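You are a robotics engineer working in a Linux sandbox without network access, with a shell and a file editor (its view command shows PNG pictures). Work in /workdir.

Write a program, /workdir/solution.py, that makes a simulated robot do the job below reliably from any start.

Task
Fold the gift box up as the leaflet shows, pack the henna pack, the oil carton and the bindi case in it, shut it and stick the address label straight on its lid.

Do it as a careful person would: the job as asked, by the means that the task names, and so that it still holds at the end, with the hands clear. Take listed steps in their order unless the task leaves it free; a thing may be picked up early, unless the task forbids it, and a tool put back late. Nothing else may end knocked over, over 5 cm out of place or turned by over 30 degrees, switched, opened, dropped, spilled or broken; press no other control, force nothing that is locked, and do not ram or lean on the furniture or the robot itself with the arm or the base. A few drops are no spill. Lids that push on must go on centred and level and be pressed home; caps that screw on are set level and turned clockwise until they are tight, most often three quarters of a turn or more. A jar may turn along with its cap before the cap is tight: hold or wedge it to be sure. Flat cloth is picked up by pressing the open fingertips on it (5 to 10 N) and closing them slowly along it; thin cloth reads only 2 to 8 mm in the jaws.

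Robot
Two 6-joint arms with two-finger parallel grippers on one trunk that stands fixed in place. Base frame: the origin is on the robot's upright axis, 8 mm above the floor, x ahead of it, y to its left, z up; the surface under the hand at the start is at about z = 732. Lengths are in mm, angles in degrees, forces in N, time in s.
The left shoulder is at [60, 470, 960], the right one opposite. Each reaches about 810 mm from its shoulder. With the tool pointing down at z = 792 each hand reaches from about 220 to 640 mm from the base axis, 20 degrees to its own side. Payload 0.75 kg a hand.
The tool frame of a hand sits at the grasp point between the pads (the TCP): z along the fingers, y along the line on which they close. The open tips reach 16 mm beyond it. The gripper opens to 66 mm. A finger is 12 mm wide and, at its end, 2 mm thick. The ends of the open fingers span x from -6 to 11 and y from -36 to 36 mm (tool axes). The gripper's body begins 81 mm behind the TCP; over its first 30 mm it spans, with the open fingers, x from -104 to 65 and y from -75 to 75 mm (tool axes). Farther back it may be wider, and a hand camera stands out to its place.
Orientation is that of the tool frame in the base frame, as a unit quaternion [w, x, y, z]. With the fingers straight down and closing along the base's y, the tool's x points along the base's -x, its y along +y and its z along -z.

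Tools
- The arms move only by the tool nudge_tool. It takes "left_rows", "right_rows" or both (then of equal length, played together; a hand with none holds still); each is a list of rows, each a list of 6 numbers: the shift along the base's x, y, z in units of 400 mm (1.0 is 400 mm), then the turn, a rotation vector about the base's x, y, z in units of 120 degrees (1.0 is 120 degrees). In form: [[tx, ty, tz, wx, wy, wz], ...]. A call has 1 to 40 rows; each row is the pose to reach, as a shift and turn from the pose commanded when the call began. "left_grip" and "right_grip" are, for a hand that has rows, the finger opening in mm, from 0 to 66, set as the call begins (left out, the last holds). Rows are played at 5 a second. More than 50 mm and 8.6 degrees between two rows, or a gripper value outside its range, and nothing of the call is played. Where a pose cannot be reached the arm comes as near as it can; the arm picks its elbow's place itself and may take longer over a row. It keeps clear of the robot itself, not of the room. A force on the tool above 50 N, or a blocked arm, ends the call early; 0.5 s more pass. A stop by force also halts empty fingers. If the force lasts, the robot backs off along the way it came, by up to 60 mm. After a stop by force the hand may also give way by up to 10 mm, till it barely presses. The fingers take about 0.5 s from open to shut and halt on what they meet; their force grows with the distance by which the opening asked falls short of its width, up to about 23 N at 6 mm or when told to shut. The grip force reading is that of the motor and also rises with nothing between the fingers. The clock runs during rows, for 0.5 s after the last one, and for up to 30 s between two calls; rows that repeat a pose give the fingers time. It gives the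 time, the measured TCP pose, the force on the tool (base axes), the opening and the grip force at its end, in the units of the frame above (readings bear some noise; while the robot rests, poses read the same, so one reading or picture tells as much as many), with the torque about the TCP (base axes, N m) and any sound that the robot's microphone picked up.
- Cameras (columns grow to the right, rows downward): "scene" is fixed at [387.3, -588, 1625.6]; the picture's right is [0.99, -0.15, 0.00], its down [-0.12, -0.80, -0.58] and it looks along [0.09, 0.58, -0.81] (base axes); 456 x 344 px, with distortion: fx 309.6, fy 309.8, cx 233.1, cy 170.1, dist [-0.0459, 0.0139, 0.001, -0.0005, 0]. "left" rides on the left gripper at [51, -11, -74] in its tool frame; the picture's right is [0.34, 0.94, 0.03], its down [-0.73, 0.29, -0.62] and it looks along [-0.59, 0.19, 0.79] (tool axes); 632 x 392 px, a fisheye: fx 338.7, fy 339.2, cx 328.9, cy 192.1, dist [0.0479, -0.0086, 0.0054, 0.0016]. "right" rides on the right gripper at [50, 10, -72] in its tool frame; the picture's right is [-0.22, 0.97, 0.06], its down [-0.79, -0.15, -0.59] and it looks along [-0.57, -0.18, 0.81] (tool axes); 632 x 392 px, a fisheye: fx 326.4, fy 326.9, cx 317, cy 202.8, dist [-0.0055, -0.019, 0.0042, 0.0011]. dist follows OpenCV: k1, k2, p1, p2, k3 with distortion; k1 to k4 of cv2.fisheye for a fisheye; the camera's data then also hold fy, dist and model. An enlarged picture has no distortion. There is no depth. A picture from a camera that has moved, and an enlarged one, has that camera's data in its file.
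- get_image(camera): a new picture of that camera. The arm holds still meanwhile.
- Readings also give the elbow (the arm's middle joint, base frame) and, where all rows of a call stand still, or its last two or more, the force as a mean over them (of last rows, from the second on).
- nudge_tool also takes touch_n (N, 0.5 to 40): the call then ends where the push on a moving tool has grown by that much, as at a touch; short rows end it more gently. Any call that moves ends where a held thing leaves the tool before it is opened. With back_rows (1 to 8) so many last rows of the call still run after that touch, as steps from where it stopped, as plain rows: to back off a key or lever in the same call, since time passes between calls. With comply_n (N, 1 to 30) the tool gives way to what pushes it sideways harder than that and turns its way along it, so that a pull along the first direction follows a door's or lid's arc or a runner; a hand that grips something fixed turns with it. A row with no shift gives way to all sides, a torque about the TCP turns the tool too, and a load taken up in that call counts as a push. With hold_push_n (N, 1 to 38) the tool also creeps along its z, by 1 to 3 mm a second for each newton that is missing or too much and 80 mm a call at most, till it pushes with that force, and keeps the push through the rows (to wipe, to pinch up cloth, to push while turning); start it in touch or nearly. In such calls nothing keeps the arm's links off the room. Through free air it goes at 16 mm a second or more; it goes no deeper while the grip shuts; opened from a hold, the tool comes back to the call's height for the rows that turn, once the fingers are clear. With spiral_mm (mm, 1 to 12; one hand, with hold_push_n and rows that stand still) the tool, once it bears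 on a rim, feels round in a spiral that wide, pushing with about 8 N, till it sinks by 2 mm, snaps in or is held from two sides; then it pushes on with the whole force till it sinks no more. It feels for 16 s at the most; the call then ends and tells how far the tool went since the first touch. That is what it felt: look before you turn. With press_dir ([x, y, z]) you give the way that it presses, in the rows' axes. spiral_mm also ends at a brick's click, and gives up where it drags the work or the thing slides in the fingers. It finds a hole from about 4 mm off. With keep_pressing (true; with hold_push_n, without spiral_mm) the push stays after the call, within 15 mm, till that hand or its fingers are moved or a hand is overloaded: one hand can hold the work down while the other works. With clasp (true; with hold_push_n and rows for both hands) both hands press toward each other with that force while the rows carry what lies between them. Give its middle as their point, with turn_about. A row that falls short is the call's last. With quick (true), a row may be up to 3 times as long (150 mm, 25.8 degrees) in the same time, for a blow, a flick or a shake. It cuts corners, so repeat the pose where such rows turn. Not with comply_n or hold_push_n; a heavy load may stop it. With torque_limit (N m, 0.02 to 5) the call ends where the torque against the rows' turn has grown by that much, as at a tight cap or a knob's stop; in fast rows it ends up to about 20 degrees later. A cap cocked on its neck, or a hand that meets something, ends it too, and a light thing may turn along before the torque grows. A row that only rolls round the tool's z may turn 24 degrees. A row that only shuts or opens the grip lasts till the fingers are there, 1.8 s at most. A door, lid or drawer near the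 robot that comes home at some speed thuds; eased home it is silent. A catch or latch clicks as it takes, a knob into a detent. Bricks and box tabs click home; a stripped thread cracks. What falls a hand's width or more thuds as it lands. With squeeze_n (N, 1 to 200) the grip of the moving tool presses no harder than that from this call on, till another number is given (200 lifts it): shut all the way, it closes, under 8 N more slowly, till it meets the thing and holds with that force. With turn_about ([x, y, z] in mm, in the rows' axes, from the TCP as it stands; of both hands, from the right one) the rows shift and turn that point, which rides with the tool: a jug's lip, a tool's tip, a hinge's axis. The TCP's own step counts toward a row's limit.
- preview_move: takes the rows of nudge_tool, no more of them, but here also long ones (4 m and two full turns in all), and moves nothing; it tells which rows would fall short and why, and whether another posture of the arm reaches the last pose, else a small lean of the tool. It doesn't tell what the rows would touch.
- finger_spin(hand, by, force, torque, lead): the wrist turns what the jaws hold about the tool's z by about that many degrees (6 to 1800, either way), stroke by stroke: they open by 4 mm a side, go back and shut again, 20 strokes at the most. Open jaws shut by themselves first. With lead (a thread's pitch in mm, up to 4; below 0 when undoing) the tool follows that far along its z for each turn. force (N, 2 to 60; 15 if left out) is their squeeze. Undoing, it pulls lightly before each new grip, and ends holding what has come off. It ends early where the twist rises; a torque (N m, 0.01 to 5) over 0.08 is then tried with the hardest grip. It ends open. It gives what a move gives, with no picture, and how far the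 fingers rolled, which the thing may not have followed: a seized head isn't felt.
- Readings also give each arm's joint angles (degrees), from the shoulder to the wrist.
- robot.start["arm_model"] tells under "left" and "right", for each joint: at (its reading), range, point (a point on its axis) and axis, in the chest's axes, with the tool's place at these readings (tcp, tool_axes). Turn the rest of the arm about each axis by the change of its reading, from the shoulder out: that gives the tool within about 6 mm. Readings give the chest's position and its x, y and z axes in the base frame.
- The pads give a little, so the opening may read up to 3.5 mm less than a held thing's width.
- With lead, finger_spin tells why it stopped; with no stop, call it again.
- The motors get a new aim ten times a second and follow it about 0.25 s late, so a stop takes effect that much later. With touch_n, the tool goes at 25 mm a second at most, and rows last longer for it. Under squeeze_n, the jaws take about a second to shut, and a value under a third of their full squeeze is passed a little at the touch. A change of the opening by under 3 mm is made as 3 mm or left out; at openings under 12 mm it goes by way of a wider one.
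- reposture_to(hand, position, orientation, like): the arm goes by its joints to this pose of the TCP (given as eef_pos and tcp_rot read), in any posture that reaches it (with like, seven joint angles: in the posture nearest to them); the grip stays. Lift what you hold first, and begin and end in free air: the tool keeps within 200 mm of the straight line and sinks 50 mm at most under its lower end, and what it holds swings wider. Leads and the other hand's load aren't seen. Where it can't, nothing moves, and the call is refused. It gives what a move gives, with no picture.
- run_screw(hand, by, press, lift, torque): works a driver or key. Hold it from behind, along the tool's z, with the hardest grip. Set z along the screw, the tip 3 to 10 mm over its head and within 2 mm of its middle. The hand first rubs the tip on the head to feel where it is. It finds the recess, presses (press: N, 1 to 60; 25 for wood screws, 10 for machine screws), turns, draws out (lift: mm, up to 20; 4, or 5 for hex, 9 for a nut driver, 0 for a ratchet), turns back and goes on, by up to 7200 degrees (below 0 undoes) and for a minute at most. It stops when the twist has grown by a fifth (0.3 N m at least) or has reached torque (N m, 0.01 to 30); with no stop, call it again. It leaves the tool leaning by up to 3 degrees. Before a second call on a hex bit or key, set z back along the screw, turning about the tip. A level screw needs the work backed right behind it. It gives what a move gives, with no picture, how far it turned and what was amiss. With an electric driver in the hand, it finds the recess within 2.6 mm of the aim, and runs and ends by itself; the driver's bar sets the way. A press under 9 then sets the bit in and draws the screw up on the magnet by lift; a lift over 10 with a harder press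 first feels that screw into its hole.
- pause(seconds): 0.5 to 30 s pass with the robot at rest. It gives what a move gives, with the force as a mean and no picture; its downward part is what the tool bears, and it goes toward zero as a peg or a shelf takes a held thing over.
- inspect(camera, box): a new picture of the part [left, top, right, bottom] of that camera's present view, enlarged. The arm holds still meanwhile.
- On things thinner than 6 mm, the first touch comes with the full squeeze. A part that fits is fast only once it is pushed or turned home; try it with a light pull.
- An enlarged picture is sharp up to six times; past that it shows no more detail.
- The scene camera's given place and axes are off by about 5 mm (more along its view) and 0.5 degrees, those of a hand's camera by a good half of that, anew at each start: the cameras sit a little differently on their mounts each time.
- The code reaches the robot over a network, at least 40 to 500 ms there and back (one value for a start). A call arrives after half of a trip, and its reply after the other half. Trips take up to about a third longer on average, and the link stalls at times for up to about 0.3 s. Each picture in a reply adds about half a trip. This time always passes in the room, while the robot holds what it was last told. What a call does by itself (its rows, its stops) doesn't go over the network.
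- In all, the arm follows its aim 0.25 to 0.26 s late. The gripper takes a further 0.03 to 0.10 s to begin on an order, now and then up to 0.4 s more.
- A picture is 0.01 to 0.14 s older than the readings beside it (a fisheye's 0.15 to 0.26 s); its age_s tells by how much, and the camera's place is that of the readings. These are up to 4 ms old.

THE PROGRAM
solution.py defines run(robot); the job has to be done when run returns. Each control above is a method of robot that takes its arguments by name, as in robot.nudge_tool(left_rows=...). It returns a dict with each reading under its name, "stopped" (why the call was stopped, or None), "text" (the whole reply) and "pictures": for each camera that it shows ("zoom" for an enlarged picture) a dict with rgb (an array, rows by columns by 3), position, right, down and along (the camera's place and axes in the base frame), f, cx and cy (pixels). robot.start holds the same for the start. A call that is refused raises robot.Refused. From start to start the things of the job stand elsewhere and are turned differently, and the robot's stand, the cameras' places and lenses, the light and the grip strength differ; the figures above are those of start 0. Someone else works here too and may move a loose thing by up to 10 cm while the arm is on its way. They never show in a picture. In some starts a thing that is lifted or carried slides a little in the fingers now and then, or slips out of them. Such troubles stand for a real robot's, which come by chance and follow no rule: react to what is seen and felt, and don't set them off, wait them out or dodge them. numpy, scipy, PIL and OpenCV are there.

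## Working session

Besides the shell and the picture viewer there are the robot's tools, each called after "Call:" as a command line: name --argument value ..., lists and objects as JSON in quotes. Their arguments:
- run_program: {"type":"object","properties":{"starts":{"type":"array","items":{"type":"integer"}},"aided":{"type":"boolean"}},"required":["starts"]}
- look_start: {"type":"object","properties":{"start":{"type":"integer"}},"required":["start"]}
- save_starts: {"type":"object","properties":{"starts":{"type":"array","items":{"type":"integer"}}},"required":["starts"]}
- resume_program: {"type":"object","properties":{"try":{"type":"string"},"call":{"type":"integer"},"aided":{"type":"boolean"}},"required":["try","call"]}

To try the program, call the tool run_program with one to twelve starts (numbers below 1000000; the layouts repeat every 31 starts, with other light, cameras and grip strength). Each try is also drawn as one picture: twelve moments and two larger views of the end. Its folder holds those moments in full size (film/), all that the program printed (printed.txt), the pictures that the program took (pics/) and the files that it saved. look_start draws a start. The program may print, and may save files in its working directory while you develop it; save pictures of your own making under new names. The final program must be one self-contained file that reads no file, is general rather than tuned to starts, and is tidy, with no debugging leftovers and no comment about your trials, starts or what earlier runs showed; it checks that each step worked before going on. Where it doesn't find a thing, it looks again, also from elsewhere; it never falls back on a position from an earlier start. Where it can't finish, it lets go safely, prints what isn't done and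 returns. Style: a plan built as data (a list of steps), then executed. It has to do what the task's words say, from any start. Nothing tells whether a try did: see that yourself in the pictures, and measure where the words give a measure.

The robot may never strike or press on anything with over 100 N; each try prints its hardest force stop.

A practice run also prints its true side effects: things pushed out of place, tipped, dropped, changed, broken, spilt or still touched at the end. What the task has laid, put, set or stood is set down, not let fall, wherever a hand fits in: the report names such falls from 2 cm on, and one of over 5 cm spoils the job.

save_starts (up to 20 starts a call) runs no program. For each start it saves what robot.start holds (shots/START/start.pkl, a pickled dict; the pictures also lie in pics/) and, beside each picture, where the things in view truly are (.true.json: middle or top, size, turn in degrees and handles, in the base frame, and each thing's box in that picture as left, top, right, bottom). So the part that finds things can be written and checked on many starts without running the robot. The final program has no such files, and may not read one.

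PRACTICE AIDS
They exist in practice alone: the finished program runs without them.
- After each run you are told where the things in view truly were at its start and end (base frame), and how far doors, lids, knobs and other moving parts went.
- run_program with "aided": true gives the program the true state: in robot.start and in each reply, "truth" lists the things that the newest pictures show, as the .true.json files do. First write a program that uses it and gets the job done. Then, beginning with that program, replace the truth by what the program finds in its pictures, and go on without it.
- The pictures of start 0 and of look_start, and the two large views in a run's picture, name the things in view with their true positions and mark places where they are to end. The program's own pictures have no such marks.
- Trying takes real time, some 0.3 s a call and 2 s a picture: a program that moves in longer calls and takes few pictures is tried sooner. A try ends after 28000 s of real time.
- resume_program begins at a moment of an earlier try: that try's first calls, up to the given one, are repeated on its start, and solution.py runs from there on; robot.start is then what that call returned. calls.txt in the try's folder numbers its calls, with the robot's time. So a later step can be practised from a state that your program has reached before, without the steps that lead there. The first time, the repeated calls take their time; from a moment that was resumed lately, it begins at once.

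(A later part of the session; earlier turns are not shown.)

Call:
run_program --starts '[200,201,202,203,204,205,206,207,208,209,210,211]'

```text
start 200: the program ran to its end; ended at 1482 s after 698 calls; force stops 0; side effects: none; picture: runs/154_start200/film.png
truly, at the start (base frame, mm): gift box middle [341.0, -29.0, 750.0], turned -71.0 degrees; henna pack middle [282.0, 467.0, 766.0], turned 71.0 degrees; gift box inside top [345.0, -28.0, 752.0], turned -71.0 degrees; oil carton middle [354.0, 431.0, 768.0], turned -33.0 degrees; bindi case middle [417.0, 366.0, 764.0], turned -45.0 degrees; address label middle [436.0, -293.0, 824.0], turned -54.0 degrees; gift box back wall middle [415.0, -4.0, 750.0], turned to -0.0 degrees (shut 90.0, open 0.0); gift box front wall middle [267.0, -54.0, 750.0], turned to 0.0 degrees (shut 90.0, open 0.0); gift box right outer wall middle [378.0, -138.0, 750.0], turned to -0.0 degrees (shut 90.0, open 0.0); gift box right back ear middle [448.0, -106.0, 750.0], turned to 0.0 degrees (shut 90.0, open 0.0); gift box left outer wall middle [304.0, 80.0, 750.0], turned to -0.0 degrees (shut 90.0, open 0.0); gift box right front ear middle [303.0, -155.0, 750.0], turned to -0.0 degrees (shut 90.0, open 0.0); gift box right wall top middle [388.0, -166.0, 750.0], turned to -0.0 degrees (shut 90.0, open 0.0); gift box left back ear middle [379.0, 97.0, 750.0], turned to 0.0 degrees (shut 90.0, open 0.0); gift box left front ear middle [234.0, 48.0, 750.0], turned to -0.0 degrees (shut 90.0, open 0.0); gift box lid middle [487.0, 21.0, 750.0], turned to -0.0 degrees (shut 90.0, open 0.0)
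truly, at the end (base frame, mm): address label middle [389.0, 44.0, 803.0], turned -90.0 degrees; gift board middle [358.0, 420.0, 753.0], turned 58.0 degrees; label feeder middle [471.0, -267.0, 786.0], turned -54.0 degrees; gift box left wall top middle [388.0, 130.0, 803.0], turned to 89.9 degrees (shut 90.0, open 0.0); gift box left outer wall middle [388.0, 133.0, 777.0], turned to 89.5 degrees (shut 90.0, open 0.0); gift box left inner wall middle [388.0, 126.0, 778.0], turned to 89.3 degrees (shut 90.0, open 0.0); gift box left lid wing middle [389.0, 122.0, 782.0], turned to 88.8 degrees (shut 90.0, open 0.0); gift box right wall top middle [389.0, -41.0, 803.0], turned to 94.8 degrees (shut 90.0, open 0.0); gift box lid middle [389.0, 44.0, 801.0], turned to 91.5 degrees (shut 90.0, open 0.0); gift box right outer wall middle [389.0, -44.0, 777.0], turned to 89.5 degrees (shut 90.0, open 0.0); gift box front wall middle [337.0, 44.0, 777.0], turned to 89.3 degrees (shut 90.0, open 0.0); gift box tuck flap middle [340.0, 44.0, 776.0], turned to 88.0 degrees (shut 90.0, open 0.0); gift box right inner wall middle [389.0, -37.0, 777.0], turned to 84.4 degrees (shut 90.0, open 0.0); gift box right lid wing middle [389.0, -33.0, 782.0], turned to 88.8 degrees (shut 90.0, open 0.0); gift box back wall middle [439.0, 45.0, 777.0], turned to 91.2 degrees (shut 90.0, open 0.0)
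truly, parts that move: gift box back wall turns from 90 (shut) to 0 (open) degrees: -0 at the start, -0 to 109.4 on the way, 91.2 at the end; gift box front wall turns from 90 (shut) to 0 (open) degrees: 0 at the start, 0 to 137 on the way, 89.3 at the end; gift box right outer wall turns from 90 (shut) to 0 (open) degrees: -0 at the start, -0.4 to 92 on the way, 89.5 at the end; gift box right back ear turns from 90 (shut) to 0 (open) degrees: 0 at the start, -5.6 to 151.3 on the way, 89.4 at the end; gift box left outer wall turns from 90 (shut) to 0 (open) degrees: -0 at the start, -0 to 90.5 on the way, 89.5 at the end; gift box right front ear turns from 90 (shut) to 0 (open) degrees: -0 at the start, -5 to 160.1 on the way, 89.4 at the end; gift box right wall top turns from 90 (shut) to 0 (open) degrees: -0 at the start, -0.6 to 98.6 on the way, 94.8 at the end; gift box left back ear turns from 90 (shut) to 0 (open) degrees: 0 at the start, -1 to 154.9 on the way, 89.4 at the end
The box is folded, packed, shut and labelled.

start 201: the program ran to its end; ended at 2041 s after 799 calls; force stops 0; side effects: none; picture: runs/154_start201/film.png
truly, at the start (base frame, mm): gift box middle [342.0, -157.0, 739.0], turned -71.0 degrees; henna pack middle [603.0, 229.0, 754.0], turned -87.0 degrees; gift box inside top [346.0, -155.0, 741.0], turned -71.0 degrees; oil carton middle [532.0, 176.0, 758.0], turned -164.0 degrees; bindi case middle [452.0, 160.0, 754.0], turned -164.0 degrees; address label middle [273.0, -430.0, 813.0], turned -88.0 degrees; gift box right outer wall middle [380.0, -265.0, 739.0], turned to -0.0 degrees (shut 90.0, open 0.0); gift box right wall top middle [390.0, -293.0, 739.0], turned to -0.0 degrees (shut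 90.0, open 0.0); gift box right back ear middle [450.0, -232.0, 739.0], turned to 0.0 degrees (shut 90.0, open 0.0); gift box right inner wall middle [400.0, -321.0, 739.0], turned to -0.0 degrees (shut 90.0, open 0.0); gift box right front ear middle [305.0, -283.0, 739.0], turned to -0.0 degrees (shut 90.0, open 0.0); gift box back wall middle [416.0, -131.0, 739.0], turned to -0.0 degrees (shut 90.0, open 0.0); gift box right lid wing middle [520.0, -196.0, 739.0], turned to 0.0 degrees (shut 90.0, open 0.0); label feeder middle [316.0, -429.0, 775.0], turned -88.0 degrees; gift box left inner wall middle [284.0, 7.0, 739.0], turned to -0.0 degrees (shut 90.0, open 0.0); gift box front wall middle [269.0, -182.0, 739.0], turned to 0.0 degrees (shut 90.0, open 0.0)
truly, at the end (base frame, mm): address label middle [379.0, -8.0, 792.0], turned -91.0 degrees; label feeder middle [316.0, -429.0, 775.0], turned -88.0 degrees; gift box right wall top middle [378.0, -89.0, 792.0], turned to 89.7 degrees (shut 90.0, open 0.0); gift box left wall top middle [381.0, 81.0, 792.0], turned to 94.4 degrees (shut 90.0, open 0.0); gift box right outer wall middle [377.0, -92.0, 766.0], turned to 89.5 degrees (shut 90.0, open 0.0); gift board middle [535.0, 198.0, 742.0], turned -60.0 degrees; gift box left outer wall middle [381.0, 85.0, 766.0], turned to 89.5 degrees (shut 90.0, open 0.0); gift box right inner wall middle [378.0, -85.0, 767.0], turned to 89.5 degrees (shut 90.0, open 0.0); gift box right lid wing middle [378.0, -81.0, 771.0], turned to 88.8 degrees (shut 90.0, open 0.0); gift box left inner wall middle [381.0, 78.0, 766.0], turned to 84.8 degrees (shut 90.0, open 0.0); gift box lid middle [380.0, -4.0, 790.0], turned to 91.5 degrees (shut 90.0, open 0.0)
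truly, parts that move: gift box right outer wall turns from 90 (shut) to 0 (open) degrees: -0 at the start, -0 to 91.2 on the way, 89.5 at the end; gift box right wall top turns from 90 (shut) to 0 (open) degrees: -0 at the start, -0 to 98.3 on the way, 89.7 at the end; gift box right back ear turns from 90 (shut) to 0 (open) degrees: 0 at the start, -1.1 to 154.7 on the way, 89.4 at the end; gift box right inner wall turns from 90 (shut) to 0 (open) degrees: -0 at the start, -0 to 111 on the way, 89.5 at the end; gift box right front ear turns from 90 (shut) to 0 (open) degrees: -0 at the start, -5.2 to 155.1 on the way, 89.4 at the end; gift box back wall turns from 90 (shut) to 0 (open) degrees: -0 at the start, -0 to 110.1 on the way, 91.2 at the end; gift box right lid wing turns from 90 (shut) to 0 (open) degrees: 0 at the start, -1 to 148.6 on the way, 88.8 at the end; gift box left inner wall turns from 90 (shut) to 0 (open) degrees: -0 at the start, -0 to 112.2 on the way, 84.8 at the end
The box is folded, packed, shut and labelled.

start 202: the program ran to its end; ended at 1570 s after 718 calls; force stops 0; side effects: none; picture: runs/154_start202/film.png
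truly, at the start (base frame, mm): gift box middle [318.0, -61.0, 746.0], turned -90.0 degrees; henna pack middle [462.0, 166.0, 761.0], turned 98.0 degrees; gift box inside top [322.0, -61.0, 747.0], turned -90.0 degrees; oil carton middle [521.0, 161.0, 763.0], turned 115.0 degrees; bindi case middle [604.0, 165.0, 761.0], turned 171.0 degrees; address label middle [292.0, -421.0, 819.0], turned -111.0 degrees; gift box right back ear middle [395.0, -168.0, 746.0], turned to 0.0 degrees (shut 90.0, open 0.0); gift box right outer wall middle [318.0, -176.0, 746.0], turned to -0.0 degrees (shut 90.0, open 0.0); gift box right wall top middle [318.0, -206.0, 746.0], turned to -0.0 degrees (shut 90.0, open 0.0); gift box right inner wall middle [318.0, -235.0, 746.0], turned to -0.0 degrees (shut 90.0, open 0.0); gift box right lid wing middle [473.0, -157.0, 746.0], turned to 0.0 degrees (shut 90.0, open 0.0); gift box back wall middle [396.0, -61.0, 746.0], turned to -0.0 degrees (shut 90.0, open 0.0); gift box right front ear middle [242.0, -168.0, 746.0], turned to -0.0 degrees (shut 90.0, open 0.0); gift box lid middle [473.0, -61.0, 746.0], turned to -0.0 degrees (shut 90.0, open 0.0); gift box front wall middle [240.0, -61.0, 746.0], turned to 0.0 degrees (shut 90.0, open 0.0); gift box left inner wall middle [318.0, 113.0, 746.0], turned to -0.0 degrees (shut 90.0, open 0.0)
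truly, at the end (base frame, mm): address label middle [380.0, -17.0, 798.0], turned -98.0 degrees; label feeder middle [333.0, -436.0, 782.0], turned -111.0 degrees; gift box right wall top middle [367.0, -99.0, 799.0], turned to 87.0 degrees (shut 90.0, open 0.0); gift box right outer wall middle [367.0, -103.0, 772.0], turned to 89.5 degrees (shut 90.0, open 0.0); gift box right inner wall middle [368.0, -96.0, 773.0], turned to 92.2 degrees (shut 90.0, open 0.0); gift box right lid wing middle [369.0, -92.0, 777.0], turned to 89.0 degrees (shut 90.0, open 0.0); gift box left wall top middle [391.0, 69.0, 799.0], turned to 86.0 degrees (shut 90.0, open 0.0); gift box left outer wall middle [392.0, 73.0, 772.0], turned to 89.5 degrees (shut 90.0, open 0.0); gift box left inner wall middle [391.0, 66.0, 773.0], turned to 93.2 degrees (shut 90.0, open 0.0); gift box left lid wing middle [391.0, 62.0, 777.0], turned to 88.8 degrees (shut 90.0, open 0.0); gift board middle [533.0, 146.0, 748.0], turned 84.0 degrees; gift box lid middle [380.0, -15.0, 796.0], turned to 91.5 degrees (shut 90.0, open 0.0); gift box back wall middle [430.0, -22.0, 772.0], turned to 91.1 degrees (shut 90.0, open 0.0); gift box front wall middle [328.0, -8.0, 772.0], turned to 89.3 degrees (shut 90.0, open 0.0); gift box tuck flap middle [331.0, -8.0, 771.0], turned to 88.0 degrees (shut 90.0, open 0.0)
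truly, parts that move: gift box right back ear turns from 90 (shut) to 0 (open) degrees: 0 at the start, -1 to 154 on the way, 89.4 at the end; gift box right outer wall turns from 90 (shut) to 0 (open) degrees: -0 at the start, -0 to 91.4 on the way, 89.5 at the end; gift box right wall top turns from 90 (shut) to 0 (open) degrees: -0 at the start, -0.4 to 98.9 on the way, 87 at the end; gift box right inner wall turns from 90 (shut) to 0 (open) degrees: -0 at the start, -0.2 to 110.4 on the way, 92.2 at the end; gift box right lid wing turns from 90 (shut) to 0 (open) degrees: 0 at the start, -1.4 to 149.5 on the way, 89 at the end; gift box back wall turns from 90 (shut) to 0 (open) degrees: -0 at the start, -0 to 109.7 on the way, 91.1 at the end; gift box right front ear turns from 90 (shut) to 0 (open) degrees: -0 at the start, -4.8 to 155.6 on the way, 89.4 at the end; gift box lid turns from 90 (shut) to 0 (open) degrees: -0 at the start, -1.1 to 91.5 on the way, 91.5 at the end
The box is folded, packed, shut and labelled.

start 203: the program ran to its end; ended at 1550 s after 720 calls; force stops 0; side effects: none; picture: runs/154_start203/film.png
truly, at the start (base frame, mm): gift box middle [400.0, 96.0, 744.0], turned -63.0 degrees; henna pack middle [365.0, 411.0, 760.0], turned -60.0 degrees; gift box inside top [404.0, 98.0, 746.0], turned -63.0 degrees; oil carton middle [421.0, 443.0, 763.0], turned 103.0 degrees; bindi case middle [473.0, 464.0, 759.0], turned -41.0 degrees; address label middle [522.0, -246.0, 818.0], turned -62.0 degrees; gift box front wall middle [331.0, 61.0, 744.0], turned to 0.0 degrees (shut 90.0, open 0.0); gift box right front ear middle [381.0, -34.0, 744.0], turned to -0.0 degrees (shut 90.0, open 0.0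); gift box left front ear middle [283.0, 156.0, 744.0], turned to -0.0 degrees (shut 90.0, open 0.0); gift box right outer wall middle [453.0, -6.0, 744.0], turned to -0.0 degrees (shut 90.0, open 0.0); gift box right wall top middle [466.0, -33.0, 744.0], turned to -0.0 degrees (shut 90.0, open 0.0); gift box left outer wall middle [347.0, 198.0, 744.0], turned to -0.0 degrees (shut 90.0, open 0.0); gift box right inner wall middle [480.0, -58.0, 744.0], turned to -0.0 degrees (shut 90.0, open 0.0); gift board middle [420.0, 437.0, 747.0], turned 115.0 degrees; gift box left wall top middle [334.0, 225.0, 744.0], turned to -0.0 degrees (shut 90.0, open 0.0); gift box back wall middle [470.0, 132.0, 744.0], turned to -0.0 degrees (shut 90.0, open 0.0)
truly, at the end (base frame, mm): address label middle [389.0, -5.0, 797.0], turned -89.0 degrees; gift board middle [420.0, 437.0, 747.0], turned 115.0 degrees; gift box left wall top middle [383.0, 82.0, 797.0], turned to 94.0 degrees (shut 90.0, open 0.0); label feeder middle [561.0, -226.0, 780.0], turned -62.0 degrees; gift box right wall top middle [388.0, -88.0, 797.0], turned to 94.9 degrees (shut 90.0, open 0.0); gift box left outer wall middle [383.0, 86.0, 771.0], turned to 89.5 degrees (shut 90.0, open 0.0); gift box right outer wall middle [388.0, -91.0, 771.0], turned to 89.5 degrees (shut 90.0, open 0.0); gift box left inner wall middle [384.0, 79.0, 771.0], turned to 85.2 degrees (shut 90.0, open 0.0); gift box right inner wall middle [388.0, -84.0, 771.0], turned to 84.3 degrees (shut 90.0, open 0.0); gift box right lid wing middle [388.0, -80.0, 776.0], turned to 88.8 degrees (shut 90.0, open 0.0); gift box lid middle [386.0, -3.0, 795.0], turned to 91.5 degrees (shut 90.0, open 0.0)
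truly, parts that move: gift box front wall turns from 90 (shut) to 0 (open) degrees: 0 at the start, 0 to 137.1 on the way, 89.3 at the end; gift box right front ear turns from 90 (shut) to 0 (open) degrees: -0 at the start, -5.1 to 162.3 on the way, 89.4 at the end; gift box left front ear turns from 90 (shut) to 0 (open) degrees: -0 at the start, -5.1 to 157.6 on the way, 89.4 at the end; gift box right outer wall turns from 90 (shut) to 0 (open) degrees: -0 at the start, -0.3 to 91.6 on the way, 89.5 at the end; gift box right wall top turns from 90 (shut) to 0 (open) degrees: -0 at the start, -0.6 to 99.2 on the way, 94.9 at the end; gift box left outer wall turns from 90 (shut) to 0 (open) degrees: -0 at the start, -0 to 90.5 on the way, 89.5 at the end; gift box right inner wall turns from 90 (shut) to 0 (open) degrees: -0 at the start, -0.2 to 112.2 on the way, 84.3 at the end; gift box left wall top turns from 90 (shut) to 0 (open) degrees: -0 at the start, -0 to 98.4 on the way, 94 at the end
The box is folded, packed, shut and labelled.

start 204: the program ran to its end; ended at 1720 s after 711 calls; force stops 0; side effects: none; picture: runs/154_start204/film.png
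truly, at the start (base frame, mm): gift box middle [299.0, 14.0, 740.0], turned -89.0 degrees; henna pack middle [297.0, 433.0, 755.0], turned 36.0 degrees; gift box inside top [303.0, 14.0, 742.0], turned -89.0 degrees; oil carton middle [356.0, 362.0, 758.0], turned 63.0 degrees; bindi case middle [405.0, 316.0, 754.0], turned 154.0 degrees; address label middle [413.0, -299.0, 814.0], turned -68.0 degrees; gift board middle [345.0, 367.0, 743.0], turned 42.0 degrees; gift box left inner wall middle [297.0, 188.0, 740.0], turned to -0.0 degrees (shut 90.0, open 0.0); gift box left wall top middle [297.0, 159.0, 740.0], turned to -0.0 degrees (shut 90.0, open 0.0); gift box front wall middle [221.0, 14.0, 740.0], turned to 0.0 degrees (shut 90.0, open 0.0); gift box back wall middle [377.0, 15.0, 740.0], turned to -0.0 degrees (shut 90.0, open 0.0); gift box right outer wall middle [300.0, -101.0, 740.0], turned to -0.0 degrees (shut 90.0, open 0.0); gift box right front ear middle [223.0, -94.0, 740.0], turned to -0.0 degrees (shut 90.0, open 0.0); gift box right back ear middle [376.0, -92.0, 740.0], turned to 0.0 degrees (shut 90.0, open 0.0); gift box right wall top middle [300.0, -131.0, 740.0], turned to -0.0 degrees (shut 90.0, open 0.0); gift box left back ear middle [374.0, 122.0, 740.0], turned to 0.0 degrees (shut 90.0, open 0.0)
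truly, at the end (base frame, mm): address label middle [384.0, -4.0, 793.0], turned -84.0 degrees; gift board middle [347.0, 369.0, 743.0], turned 43.0 degrees; label feeder middle [454.0, -285.0, 776.0], turned -67.0 degrees; gift box right wall top middle [390.0, -84.0, 794.0], turned to 84.3 degrees (shut 90.0, open 0.0); gift box left wall top middle [375.0, 85.0, 793.0], turned to 94.9 degrees (shut 90.0, open 0.0); gift box right outer wall middle [390.0, -88.0, 767.0], turned to 89.5 degrees (shut 90.0, open 0.0); gift box left outer wall middle [374.0, 89.0, 767.0], turned to 89.5 degrees (shut 90.0, open 0.0); gift box right inner wall middle [390.0, -81.0, 768.0], turned to 94.9 degrees (shut 90.0, open 0.0); gift box right lid wing middle [390.0, -77.0, 772.0], turned to 88.8 degrees (shut 90.0, open 0.0); gift box left inner wall middle [375.0, 82.0, 767.0], turned to 84.3 degrees (shut 90.0, open 0.0); gift box lid middle [383.0, 1.0, 791.0], turned to 91.5 degrees (shut 90.0, open 0.0); gift box front wall middle [331.0, -4.0, 767.0], turned to 89.3 degrees (shut 90.0, open 0.0); gift box tuck flap middle [334.0, -4.0, 766.0], turned to 88.0 degrees (shut 90.0, open 0.0)
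truly, parts that move: gift box left inner wall turns from 90 (shut) to 0 (open) degrees: -0 at the start, -0 to 113.3 on the way, 84.3 at the end; gift box left wall top turns from 90 (shut) to 0 (open) degrees: -0 at the start, -0 to 98.8 on the way, 94.9 at the end; gift box front wall turns from 90 (shut) to 0 (open) degrees: 0 at the start, 0 to 136.8 on the way, 89.3 at the end; gift box back wall turns from 90 (shut) to 0 (open) degrees: -0 at the start, -0 to 109.1 on the way, 91.1 at the end; gift box right outer wall turns from 90 (shut) to 0 (open) degrees: -0 at the start, -1 to 91.9 on the way, 89.5 at the end; gift box right front ear turns from 90 (shut) to 0 (open) degrees: -0 at the start, -4.5 to 155.6 on the way, 89.4 at the end; gift box right back ear turns from 90 (shut) to 0 (open) degrees: 0 at the start, -4.3 to 153.4 on the way, 89.4 at the end; gift box right wall top turns from 90 (shut) to 0 (open) degrees: -0 at the start, -0.5 to 99.2 on the way, 84.3 at the end
The box is folded, packed, shut and labelled.

start 205: the program ran to its end; ended at 1454 s after 695 calls; force stops 0; side effects: none; picture: runs/154_start205/film.png
truly, at the start (base frame, mm): gift box middle [324.0, -14.0, 744.0], turned -90.0 degrees; henna pack middle [424.0, 311.0, 759.0], turned -28.0 degrees; gift box inside top [328.0, -14.0, 746.0], turned -90.0 degrees; oil carton middle [490.0, 350.0, 761.0], turned 65.0 degrees; bindi case middle [550.0, 411.0, 758.0], turned -161.0 degrees; address label middle [443.0, -379.0, 818.0], turned -67.0 degrees; gift board middle [500.0, 348.0, 747.0], turned 128.0 degrees; gift box front wall middle [246.0, -14.0, 744.0], turned to 0.0 degrees (shut 90.0, open 0.0); gift box right front ear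 middle [248.0, -122.0, 744.0], turned to -0.0 degrees (shut 90.0, open 0.0); gift box right outer wall middle [325.0, -129.0, 744.0], turned to -0.0 degrees (shut 90.0, open 0.0); gift box right wall top middle [325.0, -159.0, 744.0], turned to -0.0 degrees (shut 90.0, open 0.0); gift box back wall middle [402.0, -13.0, 744.0], turned to -0.0 degrees (shut 90.0, open 0.0); gift box right back ear middle [402.0, -121.0, 744.0], turned to 0.0 degrees (shut 90.0, open 0.0); gift box right inner wall middle [325.0, -188.0, 744.0], turned to 0.0 degrees (shut 90.0, open 0.0); gift box left front ear middle [247.0, 93.0, 744.0], turned to -0.0 degrees (shut 90.0, open 0.0); gift box left outer wall middle [323.0, 101.0, 744.0], turned to -0.0 degrees (shut 90.0, open 0.0)
truly, at the end (base frame, mm): address label middle [382.0, -8.0, 797.0], turned -92.0 degrees; label feeder middle [483.0, -362.0, 780.0], turned -67.0 degrees; gift board middle [499.0, 347.0, 747.0], turned 128.0 degrees; gift box right wall top middle [376.0, -91.0, 798.0], turned to 83.4 degrees (shut 90.0, open 0.0); gift box left wall top middle [380.0, 79.0, 797.0], turned to 94.0 degrees (shut 90.0, open 0.0); gift box right outer wall middle [376.0, -94.0, 771.0], turned to 89.5 degrees (shut 90.0, open 0.0); gift box left outer wall middle [380.0, 83.0, 771.0], turned to 89.5 degrees (shut 90.0, open 0.0); gift box right inner wall middle [376.0, -87.0, 772.0], turned to 95.8 degrees (shut 90.0, open 0.0); gift box right lid wing middle [377.0, -83.0, 776.0], turned to 88.8 degrees (shut 90.0, open 0.0); gift box left inner wall middle [380.0, 76.0, 771.0], turned to 85.2 degrees (shut 90.0, open 0.0); gift box lid middle [378.0, -6.0, 795.0], turned to 91.5 degrees (shut 90.0, open 0.0)
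truly, parts that move: gift box front wall turns from 90 (shut) to 0 (open) degrees: 0 at the start, 0 to 136.7 on the way, 89.3 at the end; gift box right front ear turns from 90 (shut) to 0 (open) degrees: -0 at the start, -4.4 to 155.2 on the way, 89.4 at the end; gift box right outer wall turns from 90 (shut) to 0 (open) degrees: -0 at the start, -1.2 to 90.9 on the way, 89.5 at the end; gift box right wall top turns from 90 (shut) to 0 (open) degrees: -0 at the start, -0 to 95.7 on the way, 83.4 at the end; gift box back wall turns from 90 (shut) to 0 (open) degrees: -0 at the start, -0 to 110.6 on the way, 91.2 at the end; gift box right back ear turns from 90 (shut) to 0 (open) degrees: 0 at the start, -1 to 154.1 on the way, 89.4 at the end; gift box right inner wall turns from 90 (shut) to 0 (open) degrees: 0 at the start, -0.1 to 111.7 on the way, 95.8 at the end; gift box left front ear turns from 90 (shut) to 0 (open) degrees: -0 at the start, -4.4 to 159.5 on the way, 89.7 at the end
The box is folded, packed, shut and labelled.

start 206: the program ran to its end; ended at 1707 s after 716 calls; force stops 0; side effects: none; picture: runs/154_start206/film.png
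truly, at the start (base frame, mm): gift box middle [283.0, -69.0, 744.0], turned -95.0 degrees; henna pack middle [511.0, 348.0, 759.0], turned -165.0 degrees; gift box inside top [287.0, -70.0, 745.0], turned -95.0 degrees; oil carton middle [526.0, 270.0, 761.0], turned -113.0 degrees; bindi case middle [558.0, 212.0, 759.0], turned 26.0 degrees; address label middle [262.0, -412.0, 817.0], turned -79.0 degrees; gift box back wall middle [361.0, -77.0, 744.0], turned to -0.0 degrees (shut 90.0, open 0.0); gift box right back ear middle [349.0, -183.0, 744.0], turned to 0.0 degrees (shut 90.0, open 0.0); gift box right outer wall middle [272.0, -184.0, 744.0], turned to -0.0 degrees (shut 90.0, open 0.0); gift box lid middle [437.0, -83.0, 744.0], turned to -0.0 degrees (shut 90.0, open 0.0); gift box right lid wing middle [429.0, -179.0, 744.0], turned to 0.0 degrees (shut 90.0, open 0.0); gift box right wall top middle [270.0, -214.0, 744.0], turned to -0.0 degrees (shut 90.0, open 0.0); gift box front wall middle [205.0, -62.0, 744.0], turned to 0.0 degrees (shut 90.0, open 0.0); gift box left back ear middle [369.0, 30.0, 744.0], turned to 0.0 degrees (shut 90.0, open 0.0); gift box right front ear middle [197.0, -169.0, 744.0], turned to -0.0 degrees (shut 90.0, open 0.0); gift box right inner wall middle [267.0, -243.0, 744.0], turned to -0.0 degrees (shut 90.0, open 0.0)
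truly, at the end (base frame, mm): address label middle [386.0, 4.0, 796.0], turned -97.0 degrees; label feeder middle [331.0, -397.0, 780.0], turned -70.0 degrees; gift board middle [536.0, 266.0, 746.0], turned 6.0 degrees; gift box left wall top middle [392.0, 87.0, 796.0], turned to 94.2 degrees (shut 90.0, open 0.0); gift box right wall top middle [375.0, -83.0, 796.0], turned to 94.5 degrees (shut 90.0, open 0.0); gift box left outer wall middle [393.0, 90.0, 770.0], turned to 89.5 degrees (shut 90.0, open 0.0); gift box right outer wall middle [375.0, -86.0, 770.0], turned to 89.5 degrees (shut 90.0, open 0.0); gift box left inner wall middle [392.0, 83.0, 770.0], turned to 85.0 degrees (shut 90.0, open 0.0); gift box right inner wall middle [375.0, -79.0, 770.0], turned to 84.7 degrees (shut 90.0, open 0.0); gift box right lid wing middle [376.0, -75.0, 775.0], turned to 88.8 degrees (shut 90.0, open 0.0); gift box lid middle [384.0, 2.0, 794.0], turned to 91.5 degrees (shut 90.0, open 0.0); gift box front wall middle [332.0, 7.0, 770.0], turned to 89.3 degrees (shut 90.0, open 0.0); gift box tuck flap middle [335.0, 7.0, 769.0], turned to 88.0 degrees (shut 90.0, open 0.0)
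truly, parts that move: gift box back wall turns from 90 (shut) to 0 (open) degrees: -0 at the start, -0 to 110.5 on the way, 91.2 at the end; gift box right back ear turns from 90 (shut) to 0 (open) degrees: 0 at the start, -1 to 155 on the way, 89.4 at the end; gift box right outer wall turns from 90 (shut) to 0 (open) degrees: -0 at the start, -0 to 92 on the way, 89.5 at the end; gift box lid turns from 90 (shut) to 0 (open) degrees: -0 at the start, -4.1 to 91.5 on the way, 91.5 at the end; gift box right lid wing turns from 90 (shut) to 0 (open) degrees: 0 at the start, -0.6 to 149.5 on the way, 88.8 at the end; gift box right wall top turns from 90 (shut) to 0 (open) degrees: -0 at the start, -0.4 to 98 on the way, 94.5 at the end; gift box front wall turns from 90 (shut) to 0 (open) degrees: 0 at the start, 0 to 136.7 on the way, 89.3 at the end; gift box left back ear turns from 90 (shut) to 0 (open) degrees: 0 at the start, -5.2 to 152.2 on the way, 89.4 at the end
The box is folded, packed, shut and labelled.

start 207: the program ran to its end; ended at 1732 s after 726 calls; force stops 0; side effects: none; picture: runs/154_start207/film.png
truly, at the start (base frame, mm): gift box middle [277.0, -88.0, 736.0], turned -84.0 degrees; henna pack middle [551.0, 151.0, 751.0], turned -156.0 degrees; gift box inside top [281.0, -88.0, 737.0], turned -84.0 degrees; oil carton middle [528.0, 231.0, 754.0], turned 140.0 degrees; bindi case middle [493.0, 317.0, 751.0], turned 6.0 degrees; address label middle [264.0, -469.0, 810.0], turned -81.0 degrees; gift box right back ear middle [366.0, -186.0, 736.0], turned to 0.0 degrees (shut 90.0, open 0.0); gift box right lid wing middle [442.0, -166.0, 736.0], turned to 0.0 degrees (shut 90.0, open 0.0); gift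 box back wall middle [355.0, -80.0, 736.0], turned to -0.0 degrees (shut 90.0, open 0.0); gift box right outer wall middle [290.0, -203.0, 736.0], turned to -0.0 degrees (shut 90.0, open 0.0); gift box lid middle [431.0, -71.0, 736.0], turned to -0.0 degrees (shut 90.0, open 0.0); gift box right wall top middle [294.0, -232.0, 736.0], turned to -0.0 degrees (shut 90.0, open 0.0); gift box right inner wall middle [297.0, -261.0, 736.0], turned to -0.0 degrees (shut 90.0, open 0.0); gift box tuck flap middle [503.0, -63.0, 736.0], turned to -0.0 degrees (shut 90.0, open 0.0); gift box right front ear middle [213.0, -203.0, 736.0], turned to -0.0 degrees (shut 90.0, open 0.0); gift box left lid wing middle [421.0, 25.0, 736.0], turned to 0.0 degrees (shut 90.0, open 0.0)
truly, at the end (base frame, mm): address label middle [383.0, -1.0, 788.0], turned -91.0 degrees; label feeder middle [340.0, -462.0, 772.0], turned -64.0 degrees; gift box right wall top middle [378.0, -86.0, 789.0], turned to 93.4 degrees (shut 90.0, open 0.0); gift board middle [524.0, 221.0, 739.0], turned -164.0 degrees; gift box left wall top middle [383.0, 85.0, 789.0], turned to 87.1 degrees (shut 90.0, open 0.0); gift box right outer wall middle [378.0, -89.0, 763.0], turned to 89.5 degrees (shut 90.0, open 0.0); gift box left outer wall middle [383.0, 88.0, 763.0], turned to 89.5 degrees (shut 90.0, open 0.0); gift box right inner wall middle [378.0, -82.0, 763.0], turned to 85.9 degrees (shut 90.0, open 0.0); gift box right lid wing middle [379.0, -78.0, 767.0], turned to 88.8 degrees (shut 90.0, open 0.0); gift box left inner wall middle [383.0, 81.0, 764.0], turned to 92.1 degrees (shut 90.0, open 0.0); gift box lid middle [381.0, 0.0, 787.0], turned to 91.5 degrees (shut 90.0, open 0.0)
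truly, parts that move: gift box right back ear turns from 90 (shut) to 0 (open) degrees: 0 at the start, -1 to 152.4 on the way, 89.4 at the end; gift box right lid wing turns from 90 (shut) to 0 (open) degrees: 0 at the start, 0 to 147.4 on the way, 88.8 at the end; gift box back wall turns from 90 (shut) to 0 (open) degrees: -0 at the start, -0 to 110.7 on the way, 91.1 at the end; gift box right outer wall turns from 90 (shut) to 0 (open) degrees: -0 at the start, -0 to 91.7 on the way, 89.5 at the end; gift box lid turns from 90 (shut) to 0 (open) degrees: -0 at the start, -3.4 to 91.5 on the way, 91.5 at the end; gift box right wall top turns from 90 (shut) to 0 (open) degrees: -0 at the start, -0.2 to 98.2 on the way, 93.4 at the end; gift box right inner wall turns from 90 (shut) to 0 (open) degrees: -0 at the start, -0 to 110.8 on the way, 85.9 at the end; gift box tuck flap turns from 90 (shut) to 0 (open) degrees: -0 at the start, -0 to 114 on the way, 88 at the end
The box is folded, packed, shut and labelled.

start 208: the program ran to its end; ended at 1572 s after 690 calls; force stops 0; side effects: none; picture: runs/154_start208/film.png
truly, at the start (base frame, mm): gift box middle [338.0, -18.0, 745.0], turned -87.0 degrees; henna pack middle [448.0, 392.0, 761.0], turned -153.0 degrees; gift box inside top [342.0, -17.0, 747.0], turned -87.0 degrees; oil carton middle [503.0, 326.0, 763.0], turned 128.0 degrees; bindi case middle [537.0, 249.0, 761.0], turned -19.0 degrees; address label middle [366.0, -395.0, 819.0], turned -92.0 degrees; gift box left inner wall middle [330.0, 156.0, 745.0], turned to -0.0 degrees (shut 90.0, open 0.0); gift box left wall top middle [331.0, 127.0, 745.0], turned to -0.0 degrees (shut 90.0, open 0.0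); gift box left outer wall middle [333.0, 97.0, 745.0], turned to -0.0 degrees (shut 90.0, open 0.0); gift box front wall middle [261.0, -21.0, 745.0], turned to 0.0 degrees (shut 90.0, open 0.0); gift box left back ear middle [410.0, 93.0, 745.0], turned to 0.0 degrees (shut 90.0, open 0.0); gift box right front ear middle [267.0, -128.0, 745.0], turned to -0.0 degrees (shut 90.0, open 0.0); gift box right outer wall middle [344.0, -132.0, 745.0], turned to -0.0 degrees (shut 90.0, open 0.0); gift box left front ear middle [256.0, 86.0, 745.0], turned to -0.0 degrees (shut 90.0, open 0.0); gift box right wall top middle [345.0, -162.0, 745.0], turned to -0.0 degrees (shut 90.0, open 0.0); gift board middle [493.0, 324.0, 748.0], turned 21.0 degrees
truly, at the end (base frame, mm): address label middle [382.0, 1.0, 798.0], turned -87.0 degrees; label feeder middle [410.0, -396.0, 781.0], turned -92.0 degrees; gift board middle [493.0, 324.0, 748.0], turned 21.0 degrees; gift box right wall top middle [385.0, -82.0, 799.0], turned to 86.8 degrees (shut 90.0, open 0.0); gift box left wall top middle [375.0, 89.0, 798.0], turned to 89.6 degrees (shut 90.0, open 0.0); gift box right outer wall middle [386.0, -85.0, 772.0], turned to 89.5 degrees (shut 90.0, open 0.0); gift box left outer wall middle [375.0, 92.0, 772.0], turned to 89.5 degrees (shut 90.0, open 0.0); gift box right inner wall middle [385.0, -78.0, 773.0], turned to 92.4 degrees (shut 90.0, open 0.0); gift box right lid wing middle [386.0, -74.0, 777.0], turned to 88.8 degrees (shut 90.0, open 0.0); gift box left inner wall middle [375.0, 85.0, 773.0], turned to 89.6 degrees (shut 90.0, open 0.0); gift box lid middle [381.0, 4.0, 796.0], turned to 91.5 degrees (shut 90.0, open 0.0); gift box front wall middle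 [329.0, 0.0, 772.0], turned to 89.3 degrees (shut 90.0, open 0.0); gift box tuck flap middle [332.0, 1.0, 771.0], turned to 88.0 degrees (shut 90.0, open 0.0)
truly, parts that move: gift box left inner wall turns from 90 (shut) to 0 (open) degrees: -0 at the start, -0 to 109.4 on the way, 89.6 at the end; gift box left wall top turns from 90 (shut) to 0 (open) degrees: -0 at the start, -0.6 to 99 on the way, 89.6 at the end; gift box left outer wall turns from 90 (shut) to 0 (open) degrees: -0 at the start, -0.6 to 90.5 on the way, 89.5 at the end; gift box front wall turns from 90 (shut) to 0 (open) degrees: 0 at the start, 0 to 135.7 on the way, 89.3 at the end; gift box left back ear turns from 90 (shut) to 0 (open) degrees: 0 at the start, -4.3 to 153.5 on the way, 89.4 at the end; gift box right front ear turns from 90 (shut) to 0 (open) degrees: -0 at the start, -2.5 to 158.2 on the way, 89.4 at the end; gift box right outer wall turns from 90 (shut) to 0 (open) degrees: -0 at the start, -0 to 92.1 on the way, 89.5 at the end; gift box left front ear turns from 90 (shut) to 0 (open) degrees: -0 at the start, -2.5 to 154.7 on the way, 89.4 at the end
The box is folded, packed, shut and labelled.

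start 209: the program ran to its end; ended at 1660 s after 771 calls; force stops 1, the hardest at 50 N; side effects: none; picture: runs/154_start209/film.png
truly, at the start (base frame, mm): gift box middle [299.0, 25.0, 747.0], turned -91.0 degrees; henna pack middle [538.0, 309.0, 761.0], turned 143.0 degrees; gift box inside top [303.0, 25.0, 748.0], turned -91.0 degrees; oil carton middle [456.0, 299.0, 764.0], turned 128.0 degrees; bindi case middle [379.0, 245.0, 762.0], turned -65.0 degrees; address label middle [371.0, -414.0, 820.0], turned -90.0 degrees; gift box right back ear middle [374.0, -83.0, 747.0], turned to 0.0 degrees (shut 90.0, open 0.0); gift box right outer wall middle [298.0, -90.0, 747.0], turned to -0.0 degrees (shut 90.0, open 0.0); gift box right wall top middle [297.0, -120.0, 747.0], turned to -0.0 degrees (shut 90.0, open 0.0); gift box right inner wall middle [297.0, -149.0, 747.0], turned to -0.0 degrees (shut 90.0, open 0.0); gift box left inner wall middle [300.0, 199.0, 747.0], turned to -0.0 degrees (shut 90.0, open 0.0); gift box back wall middle [377.0, 24.0, 747.0], turned to -0.0 degrees (shut 90.0, open 0.0); gift box left wall top middle [300.0, 170.0, 747.0], turned to -0.0 degrees (shut 90.0, open 0.0); gift box right lid wing middle [453.0, -73.0, 747.0], turned to 0.0 degrees (shut 90.0, open 0.0); gift box right front ear middle [221.0, -82.0, 747.0], turned to -0.0 degrees (shut 90.0, open 0.0); gift box left back ear middle [376.0, 131.0, 747.0], turned to 0.0 degrees (shut 90.0, open 0.0)
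truly, at the end (base frame, mm): gift box inside top [382.0, -6.0, 748.0], turned -90.0 degrees; address label middle [379.0, -10.0, 799.0], turned -91.0 degrees; label feeder middle [415.0, -414.0, 783.0], turned -90.0 degrees; gift board middle [468.0, 278.0, 749.0], turned -72.0 degrees; gift box right wall top middle [378.0, -91.0, 799.0], turned to 93.1 degrees (shut 90.0, open 0.0); gift box left wall top middle [378.0, 79.0, 800.0], turned to 87.4 degrees (shut 90.0, open 0.0); gift box right outer wall middle [377.0, -94.0, 773.0], turned to 89.5 degrees (shut 90.0, open 0.0); gift box left outer wall middle [379.0, 83.0, 773.0], turned to 89.5 degrees (shut 90.0, open 0.0); gift box right inner wall middle [378.0, -87.0, 774.0], turned to 86.1 degrees (shut 90.0, open 0.0); gift box right lid wing middle [378.0, -83.0, 778.0], turned to 88.8 degrees (shut 90.0, open 0.0); gift box left inner wall middle [378.0, 75.0, 774.0], turned to 91.8 degrees (shut 90.0, open 0.0); gift box lid middle [379.0, -6.0, 797.0], turned to 91.5 degrees (shut 90.0, open 0.0); gift box front wall middle [326.0, -6.0, 773.0], turned to 89.3 degrees (shut 90.0, open 0.0); gift box tuck flap middle [329.0, -6.0, 772.0], turned to 88.0 degrees (shut 90.0, open 0.0)
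truly, parts that move: gift box right back ear turns from 90 (shut) to 0 (open) degrees: 0 at the start, -1.1 to 152.7 on the way, 89.4 at the end; gift box right outer wall turns from 90 (shut) to 0 (open) degrees: -0 at the start, -0 to 91.2 on the way, 89.5 at the end; gift box right wall top turns from 90 (shut) to 0 (open) degrees: -0 at the start, -0 to 98.7 on the way, 93.1 at the end; gift box right inner wall turns from 90 (shut) to 0 (open) degrees: -0 at the start, -0 to 111.5 on the way, 86.1 at the end; gift box left inner wall turns from 90 (shut) to 0 (open) degrees: -0 at the start, -0.1 to 110.2 on the way, 91.8 at the end; gift box back wall turns from 90 (shut) to 0 (open) degrees: -0 at the start, -0 to 112.3 on the way, 91.1 at the end; gift box left wall top turns from 90 (shut) to 0 (open) degrees: -0 at the start, -0.5 to 98.7 on the way, 87.4 at the end; gift box right lid wing turns from 90 (shut) to 0 (open) degrees: 0 at the start, 0 to 147.2 on the way, 88.8 at the end
Trouble at 'raise the front wall': a hand ran into something.
The box is folded, packed, shut and labelled.

start 210: the program ran to its end; ended at 1537 s after 729 calls; force stops 0; side effects: none; picture: runs/154_start210/film.png
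truly, at the start (base frame, mm): gift box middle [281.0, 26.0, 737.0], turned -84.0 degrees; henna pack middle [400.0, 221.0, 753.0], turned -1.0 degrees; gift box inside top [285.0, 27.0, 739.0], turned -84.0 degrees; oil carton middle [405.0, 306.0, 755.0], turned -24.0 degrees; bindi case middle [411.0, 382.0, 752.0], turned -44.0 degrees; address label middle [243.0, -374.0, 811.0], turned -79.0 degrees; gift board middle [403.0, 321.0, 740.0], turned -175.0 degrees; gift box right outer wall middle [292.0, -88.0, 737.0], turned to -0.0 degrees (shut 90.0, open 0.0); gift box right wall top middle [295.0, -118.0, 737.0], turned to -0.0 degrees (shut 90.0, open 0.0); gift box right front ear middle [215.0, -88.0, 737.0], turned to -0.0 degrees (shut 90.0, open 0.0); gift box right back ear middle [367.0, -73.0, 737.0], turned to 0.0 degrees (shut 90.0, open 0.0); gift box right inner wall middle [298.0, -147.0, 737.0], turned to -0.0 degrees (shut 90.0, open 0.0); gift box front wall middle [203.0, 19.0, 737.0], turned to 0.0 degrees (shut 90.0, open 0.0); gift box back wall middle [358.0, 34.0, 737.0], turned to -0.0 degrees (shut 90.0, open 0.0); gift box right lid wing middle [444.0, -54.0, 737.0], turned to 0.0 degrees (shut 90.0, open 0.0); gift box lid middle [434.0, 41.0, 737.0], turned to -0.0 degrees (shut 90.0, open 0.0)
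truly, at the end (base frame, mm): address label middle [382.0, -3.0, 790.0], turned -87.0 degrees; label feeder middle [313.0, -356.0, 773.0], turned -69.0 degrees; gift board middle [403.0, 321.0, 740.0], turned -175.0 degrees; gift box right wall top middle [384.0, -88.0, 790.0], turned to 91.3 degrees (shut 90.0, open 0.0); gift box left wall top middle [375.0, 83.0, 790.0], turned to 94.8 degrees (shut 90.0, open 0.0); gift box right outer wall middle [384.0, -91.0, 764.0], turned to 89.5 degrees (shut 90.0, open 0.0); gift box right inner wall middle [383.0, -84.0, 765.0], turned to 87.9 degrees (shut 90.0, open 0.0); gift box right lid wing middle [384.0, -80.0, 769.0], turned to 88.8 degrees (shut 90.0, open 0.0); gift box left outer wall middle [375.0, 86.0, 764.0], turned to 89.5 degrees (shut 90.0, open 0.0); gift box left inner wall middle [375.0, 79.0, 764.0], turned to 84.4 degrees (shut 90.0, open 0.0); gift box lid middle [380.0, -2.0, 788.0], turned to 91.5 degrees (shut 90.0, open 0.0); gift box front wall middle [327.0, -5.0, 764.0], turned to 89.3 degrees (shut 90.0, open 0.0)
truly, parts that move: gift box right outer wall turns from 90 (shut) to 0 (open) degrees: -0 at the start, -0 to 91.7 on the way, 89.5 at the end; gift box right wall top turns from 90 (shut) to 0 (open) degrees: -0 at the start, -0 to 92.9 on the way, 91.3 at the end; gift box right front ear turns from 90 (shut) to 0 (open) degrees: -0 at the start, -3.1 to 154.9 on the way, 89.4 at the end; gift box right back ear turns from 90 (shut) to 0 (open) degrees: 0 at the start, -1.2 to 154.4 on the way, 89.4 at the end; gift box right inner wall turns from 90 (shut) to 0 (open) degrees: -0 at the start, -0 to 111.9 on the way, 87.9 at the end; gift box front wall turns from 90 (shut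) to 0 (open) degrees: 0 at the start, 0 to 136 on the way, 89.3 at the end; gift box back wall turns from 90 (shut) to 0 (open) degrees: -0 at the start, -0 to 106.8 on the way, 91.2 at the end; gift box right lid wing turns from 90 (shut) to 0 (open) degrees: 0 at the start, -0.1 to 146.6 on the way, 88.8 at the end
The box is folded, packed, shut and labelled.

start 211: the program ran to its end; ended at 1138 s after 517 calls; force stops 0; side effects: bk cones was dropped, not set down; henna pack was let fall 9 cm into its place; picture: runs/154_start211/film.png
truly, at the start (base frame, mm): gift box middle [395.0, 28.0, 737.0], turned -70.0 degrees; henna pack middle [385.0, 317.0, 752.0], turned 1.0 degrees; gift box inside top [399.0, 29.0, 739.0], turned -70.0 degrees; oil carton middle [388.0, 394.0, 754.0], turned 112.0 degrees; bindi case middle [410.0, 483.0, 751.0], turned -5.0 degrees; address label middle [478.0, -308.0, 811.0], turned -66.0 degrees; gift board middle [397.0, 401.0, 739.0], turned 169.0 degrees; gift box left inner wall middle [335.0, 191.0, 737.0], turned to -0.0 degrees (shut 90.0, open 0.0); gift box left wall top middle [345.0, 164.0, 737.0], turned to -0.0 degrees (shut 90.0, open 0.0); gift box front wall middle [322.0, 1.0, 737.0], turned to 0.0 degrees (shut 90.0, open 0.0); gift box left outer wall middle [355.0, 136.0, 737.0], turned to -0.0 degrees (shut 90.0, open 0.0); gift box right front ear middle [360.0, -99.0, 737.0], turned to -0.0 degrees (shut 90.0, open 0.0); gift box left back ear middle [430.0, 155.0, 737.0], turned to 0.0 degrees (shut 90.0, open 0.0); gift box left front ear middle [286.0, 102.0, 737.0], turned to -0.0 degrees (shut 90.0, open 0.0); gift box right outer wall middle [435.0, -80.0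, 737.0], turned to -0.0 degrees (shut 90.0, open 0.0); gift box left lid wing middle [508.0, 172.0, 737.0], turned to 0.0 degrees (shut 90.0, open 0.0)
truly, at the end (base frame, mm): gift box middle [350.0, 169.0, 737.0], turned -94.0 degrees; henna pack middle [382.0, 172.0, 754.0], turned -94.0 degrees; gift box inside top [354.0, 168.0, 739.0], turned -94.0 degrees; oil carton middle [359.0, 151.0, 749.0], turned 87.0 degrees; bindi case middle [408.0, 483.0, 751.0], turned -5.0 degrees; address label middle [478.0, -308.0, 811.0], turned -66.0 degrees; gift box left lid wing middle [411.0, 260.0, 841.0], turned to -1.3 degrees (shut 90.0, open 0.0); gift box tuck flap middle [404.0, 165.0, 913.0], turned to -0.2 degrees (shut 90.0, open 0.0); gift box left wall top middle [357.0, 254.0, 790.0], turned to 93.9 degrees (shut 90.0, open 0.0); gift box left front ear middle [327.0, 256.0, 763.0], turned to 89.4 degrees (shut 90.0, open 0.0); gift box left outer wall middle [357.0, 257.0, 764.0], turned to 89.5 degrees (shut 90.0, open 0.0); gift box left inner wall middle [357.0, 250.0, 764.0], turned to 85.3 degrees (shut 90.0, open 0.0); gift board middle [395.0, 401.0, 739.0], turned 169.0 degrees; gift box lid middle [403.0, 165.0, 840.0], turned to 0.6 degrees (shut 90.0, open 0.0); gift box front wall middle [299.0, 173.0, 763.0], turned to 88.9 degrees (shut 90.0, open 0.0); label feeder middle [518.0, -290.0, 773.0], turned -66.0 degrees
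truly, parts that move: gift box left inner wall turns from 90 (shut) to 0 (open) degrees: -0 at the start, -0.1 to 111 on the way, 85.3 at the end; gift box left wall top turns from 90 (shut) to 0 (open) degrees: -0 at the start, -0.1 to 98.9 on the way, 93.9 at the end; gift box front wall turns from 90 (shut) to 0 (open) degrees: 0 at the start, 0 to 138.8 on the way, 88.9 at the end; gift box left outer wall turns from 90 (shut) to 0 (open) degrees: -0 at the start, -0.1 to 90.5 on the way, 89.5 at the end; gift box right front ear turns from 90 (shut) to 0 (open) degrees: -0 at the start, -8.6 to 161.9 on the way, 89.4 at the end; gift box left back ear turns from 90 (shut) to 0 (open) degrees: 0 at the start, -1.3 to 158.1 on the way, 89.4 at the end; gift box left front ear turns from 90 (shut) to 0 (open) degrees: -0 at the start, -8.6 to 156.5 on the way, 89.4 at the end; gift box right outer wall turns from 90 (shut) to 0 (open) degrees: -0 at the start, -0.1 to 92.7 on the way, 89.5 at the end
Could not pack the oil carton: the box does not look as it should. Not done: pack the oil carton; pack the bindi case; keep the oil carton clear of the lid's wing; make room to shut the lid; bend the lid's wings; crease the lid's left wing; crease the lid's other wing; bend the tuck flap; shut the lid; peel the label off its feeder; stick the label on the lid.
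```

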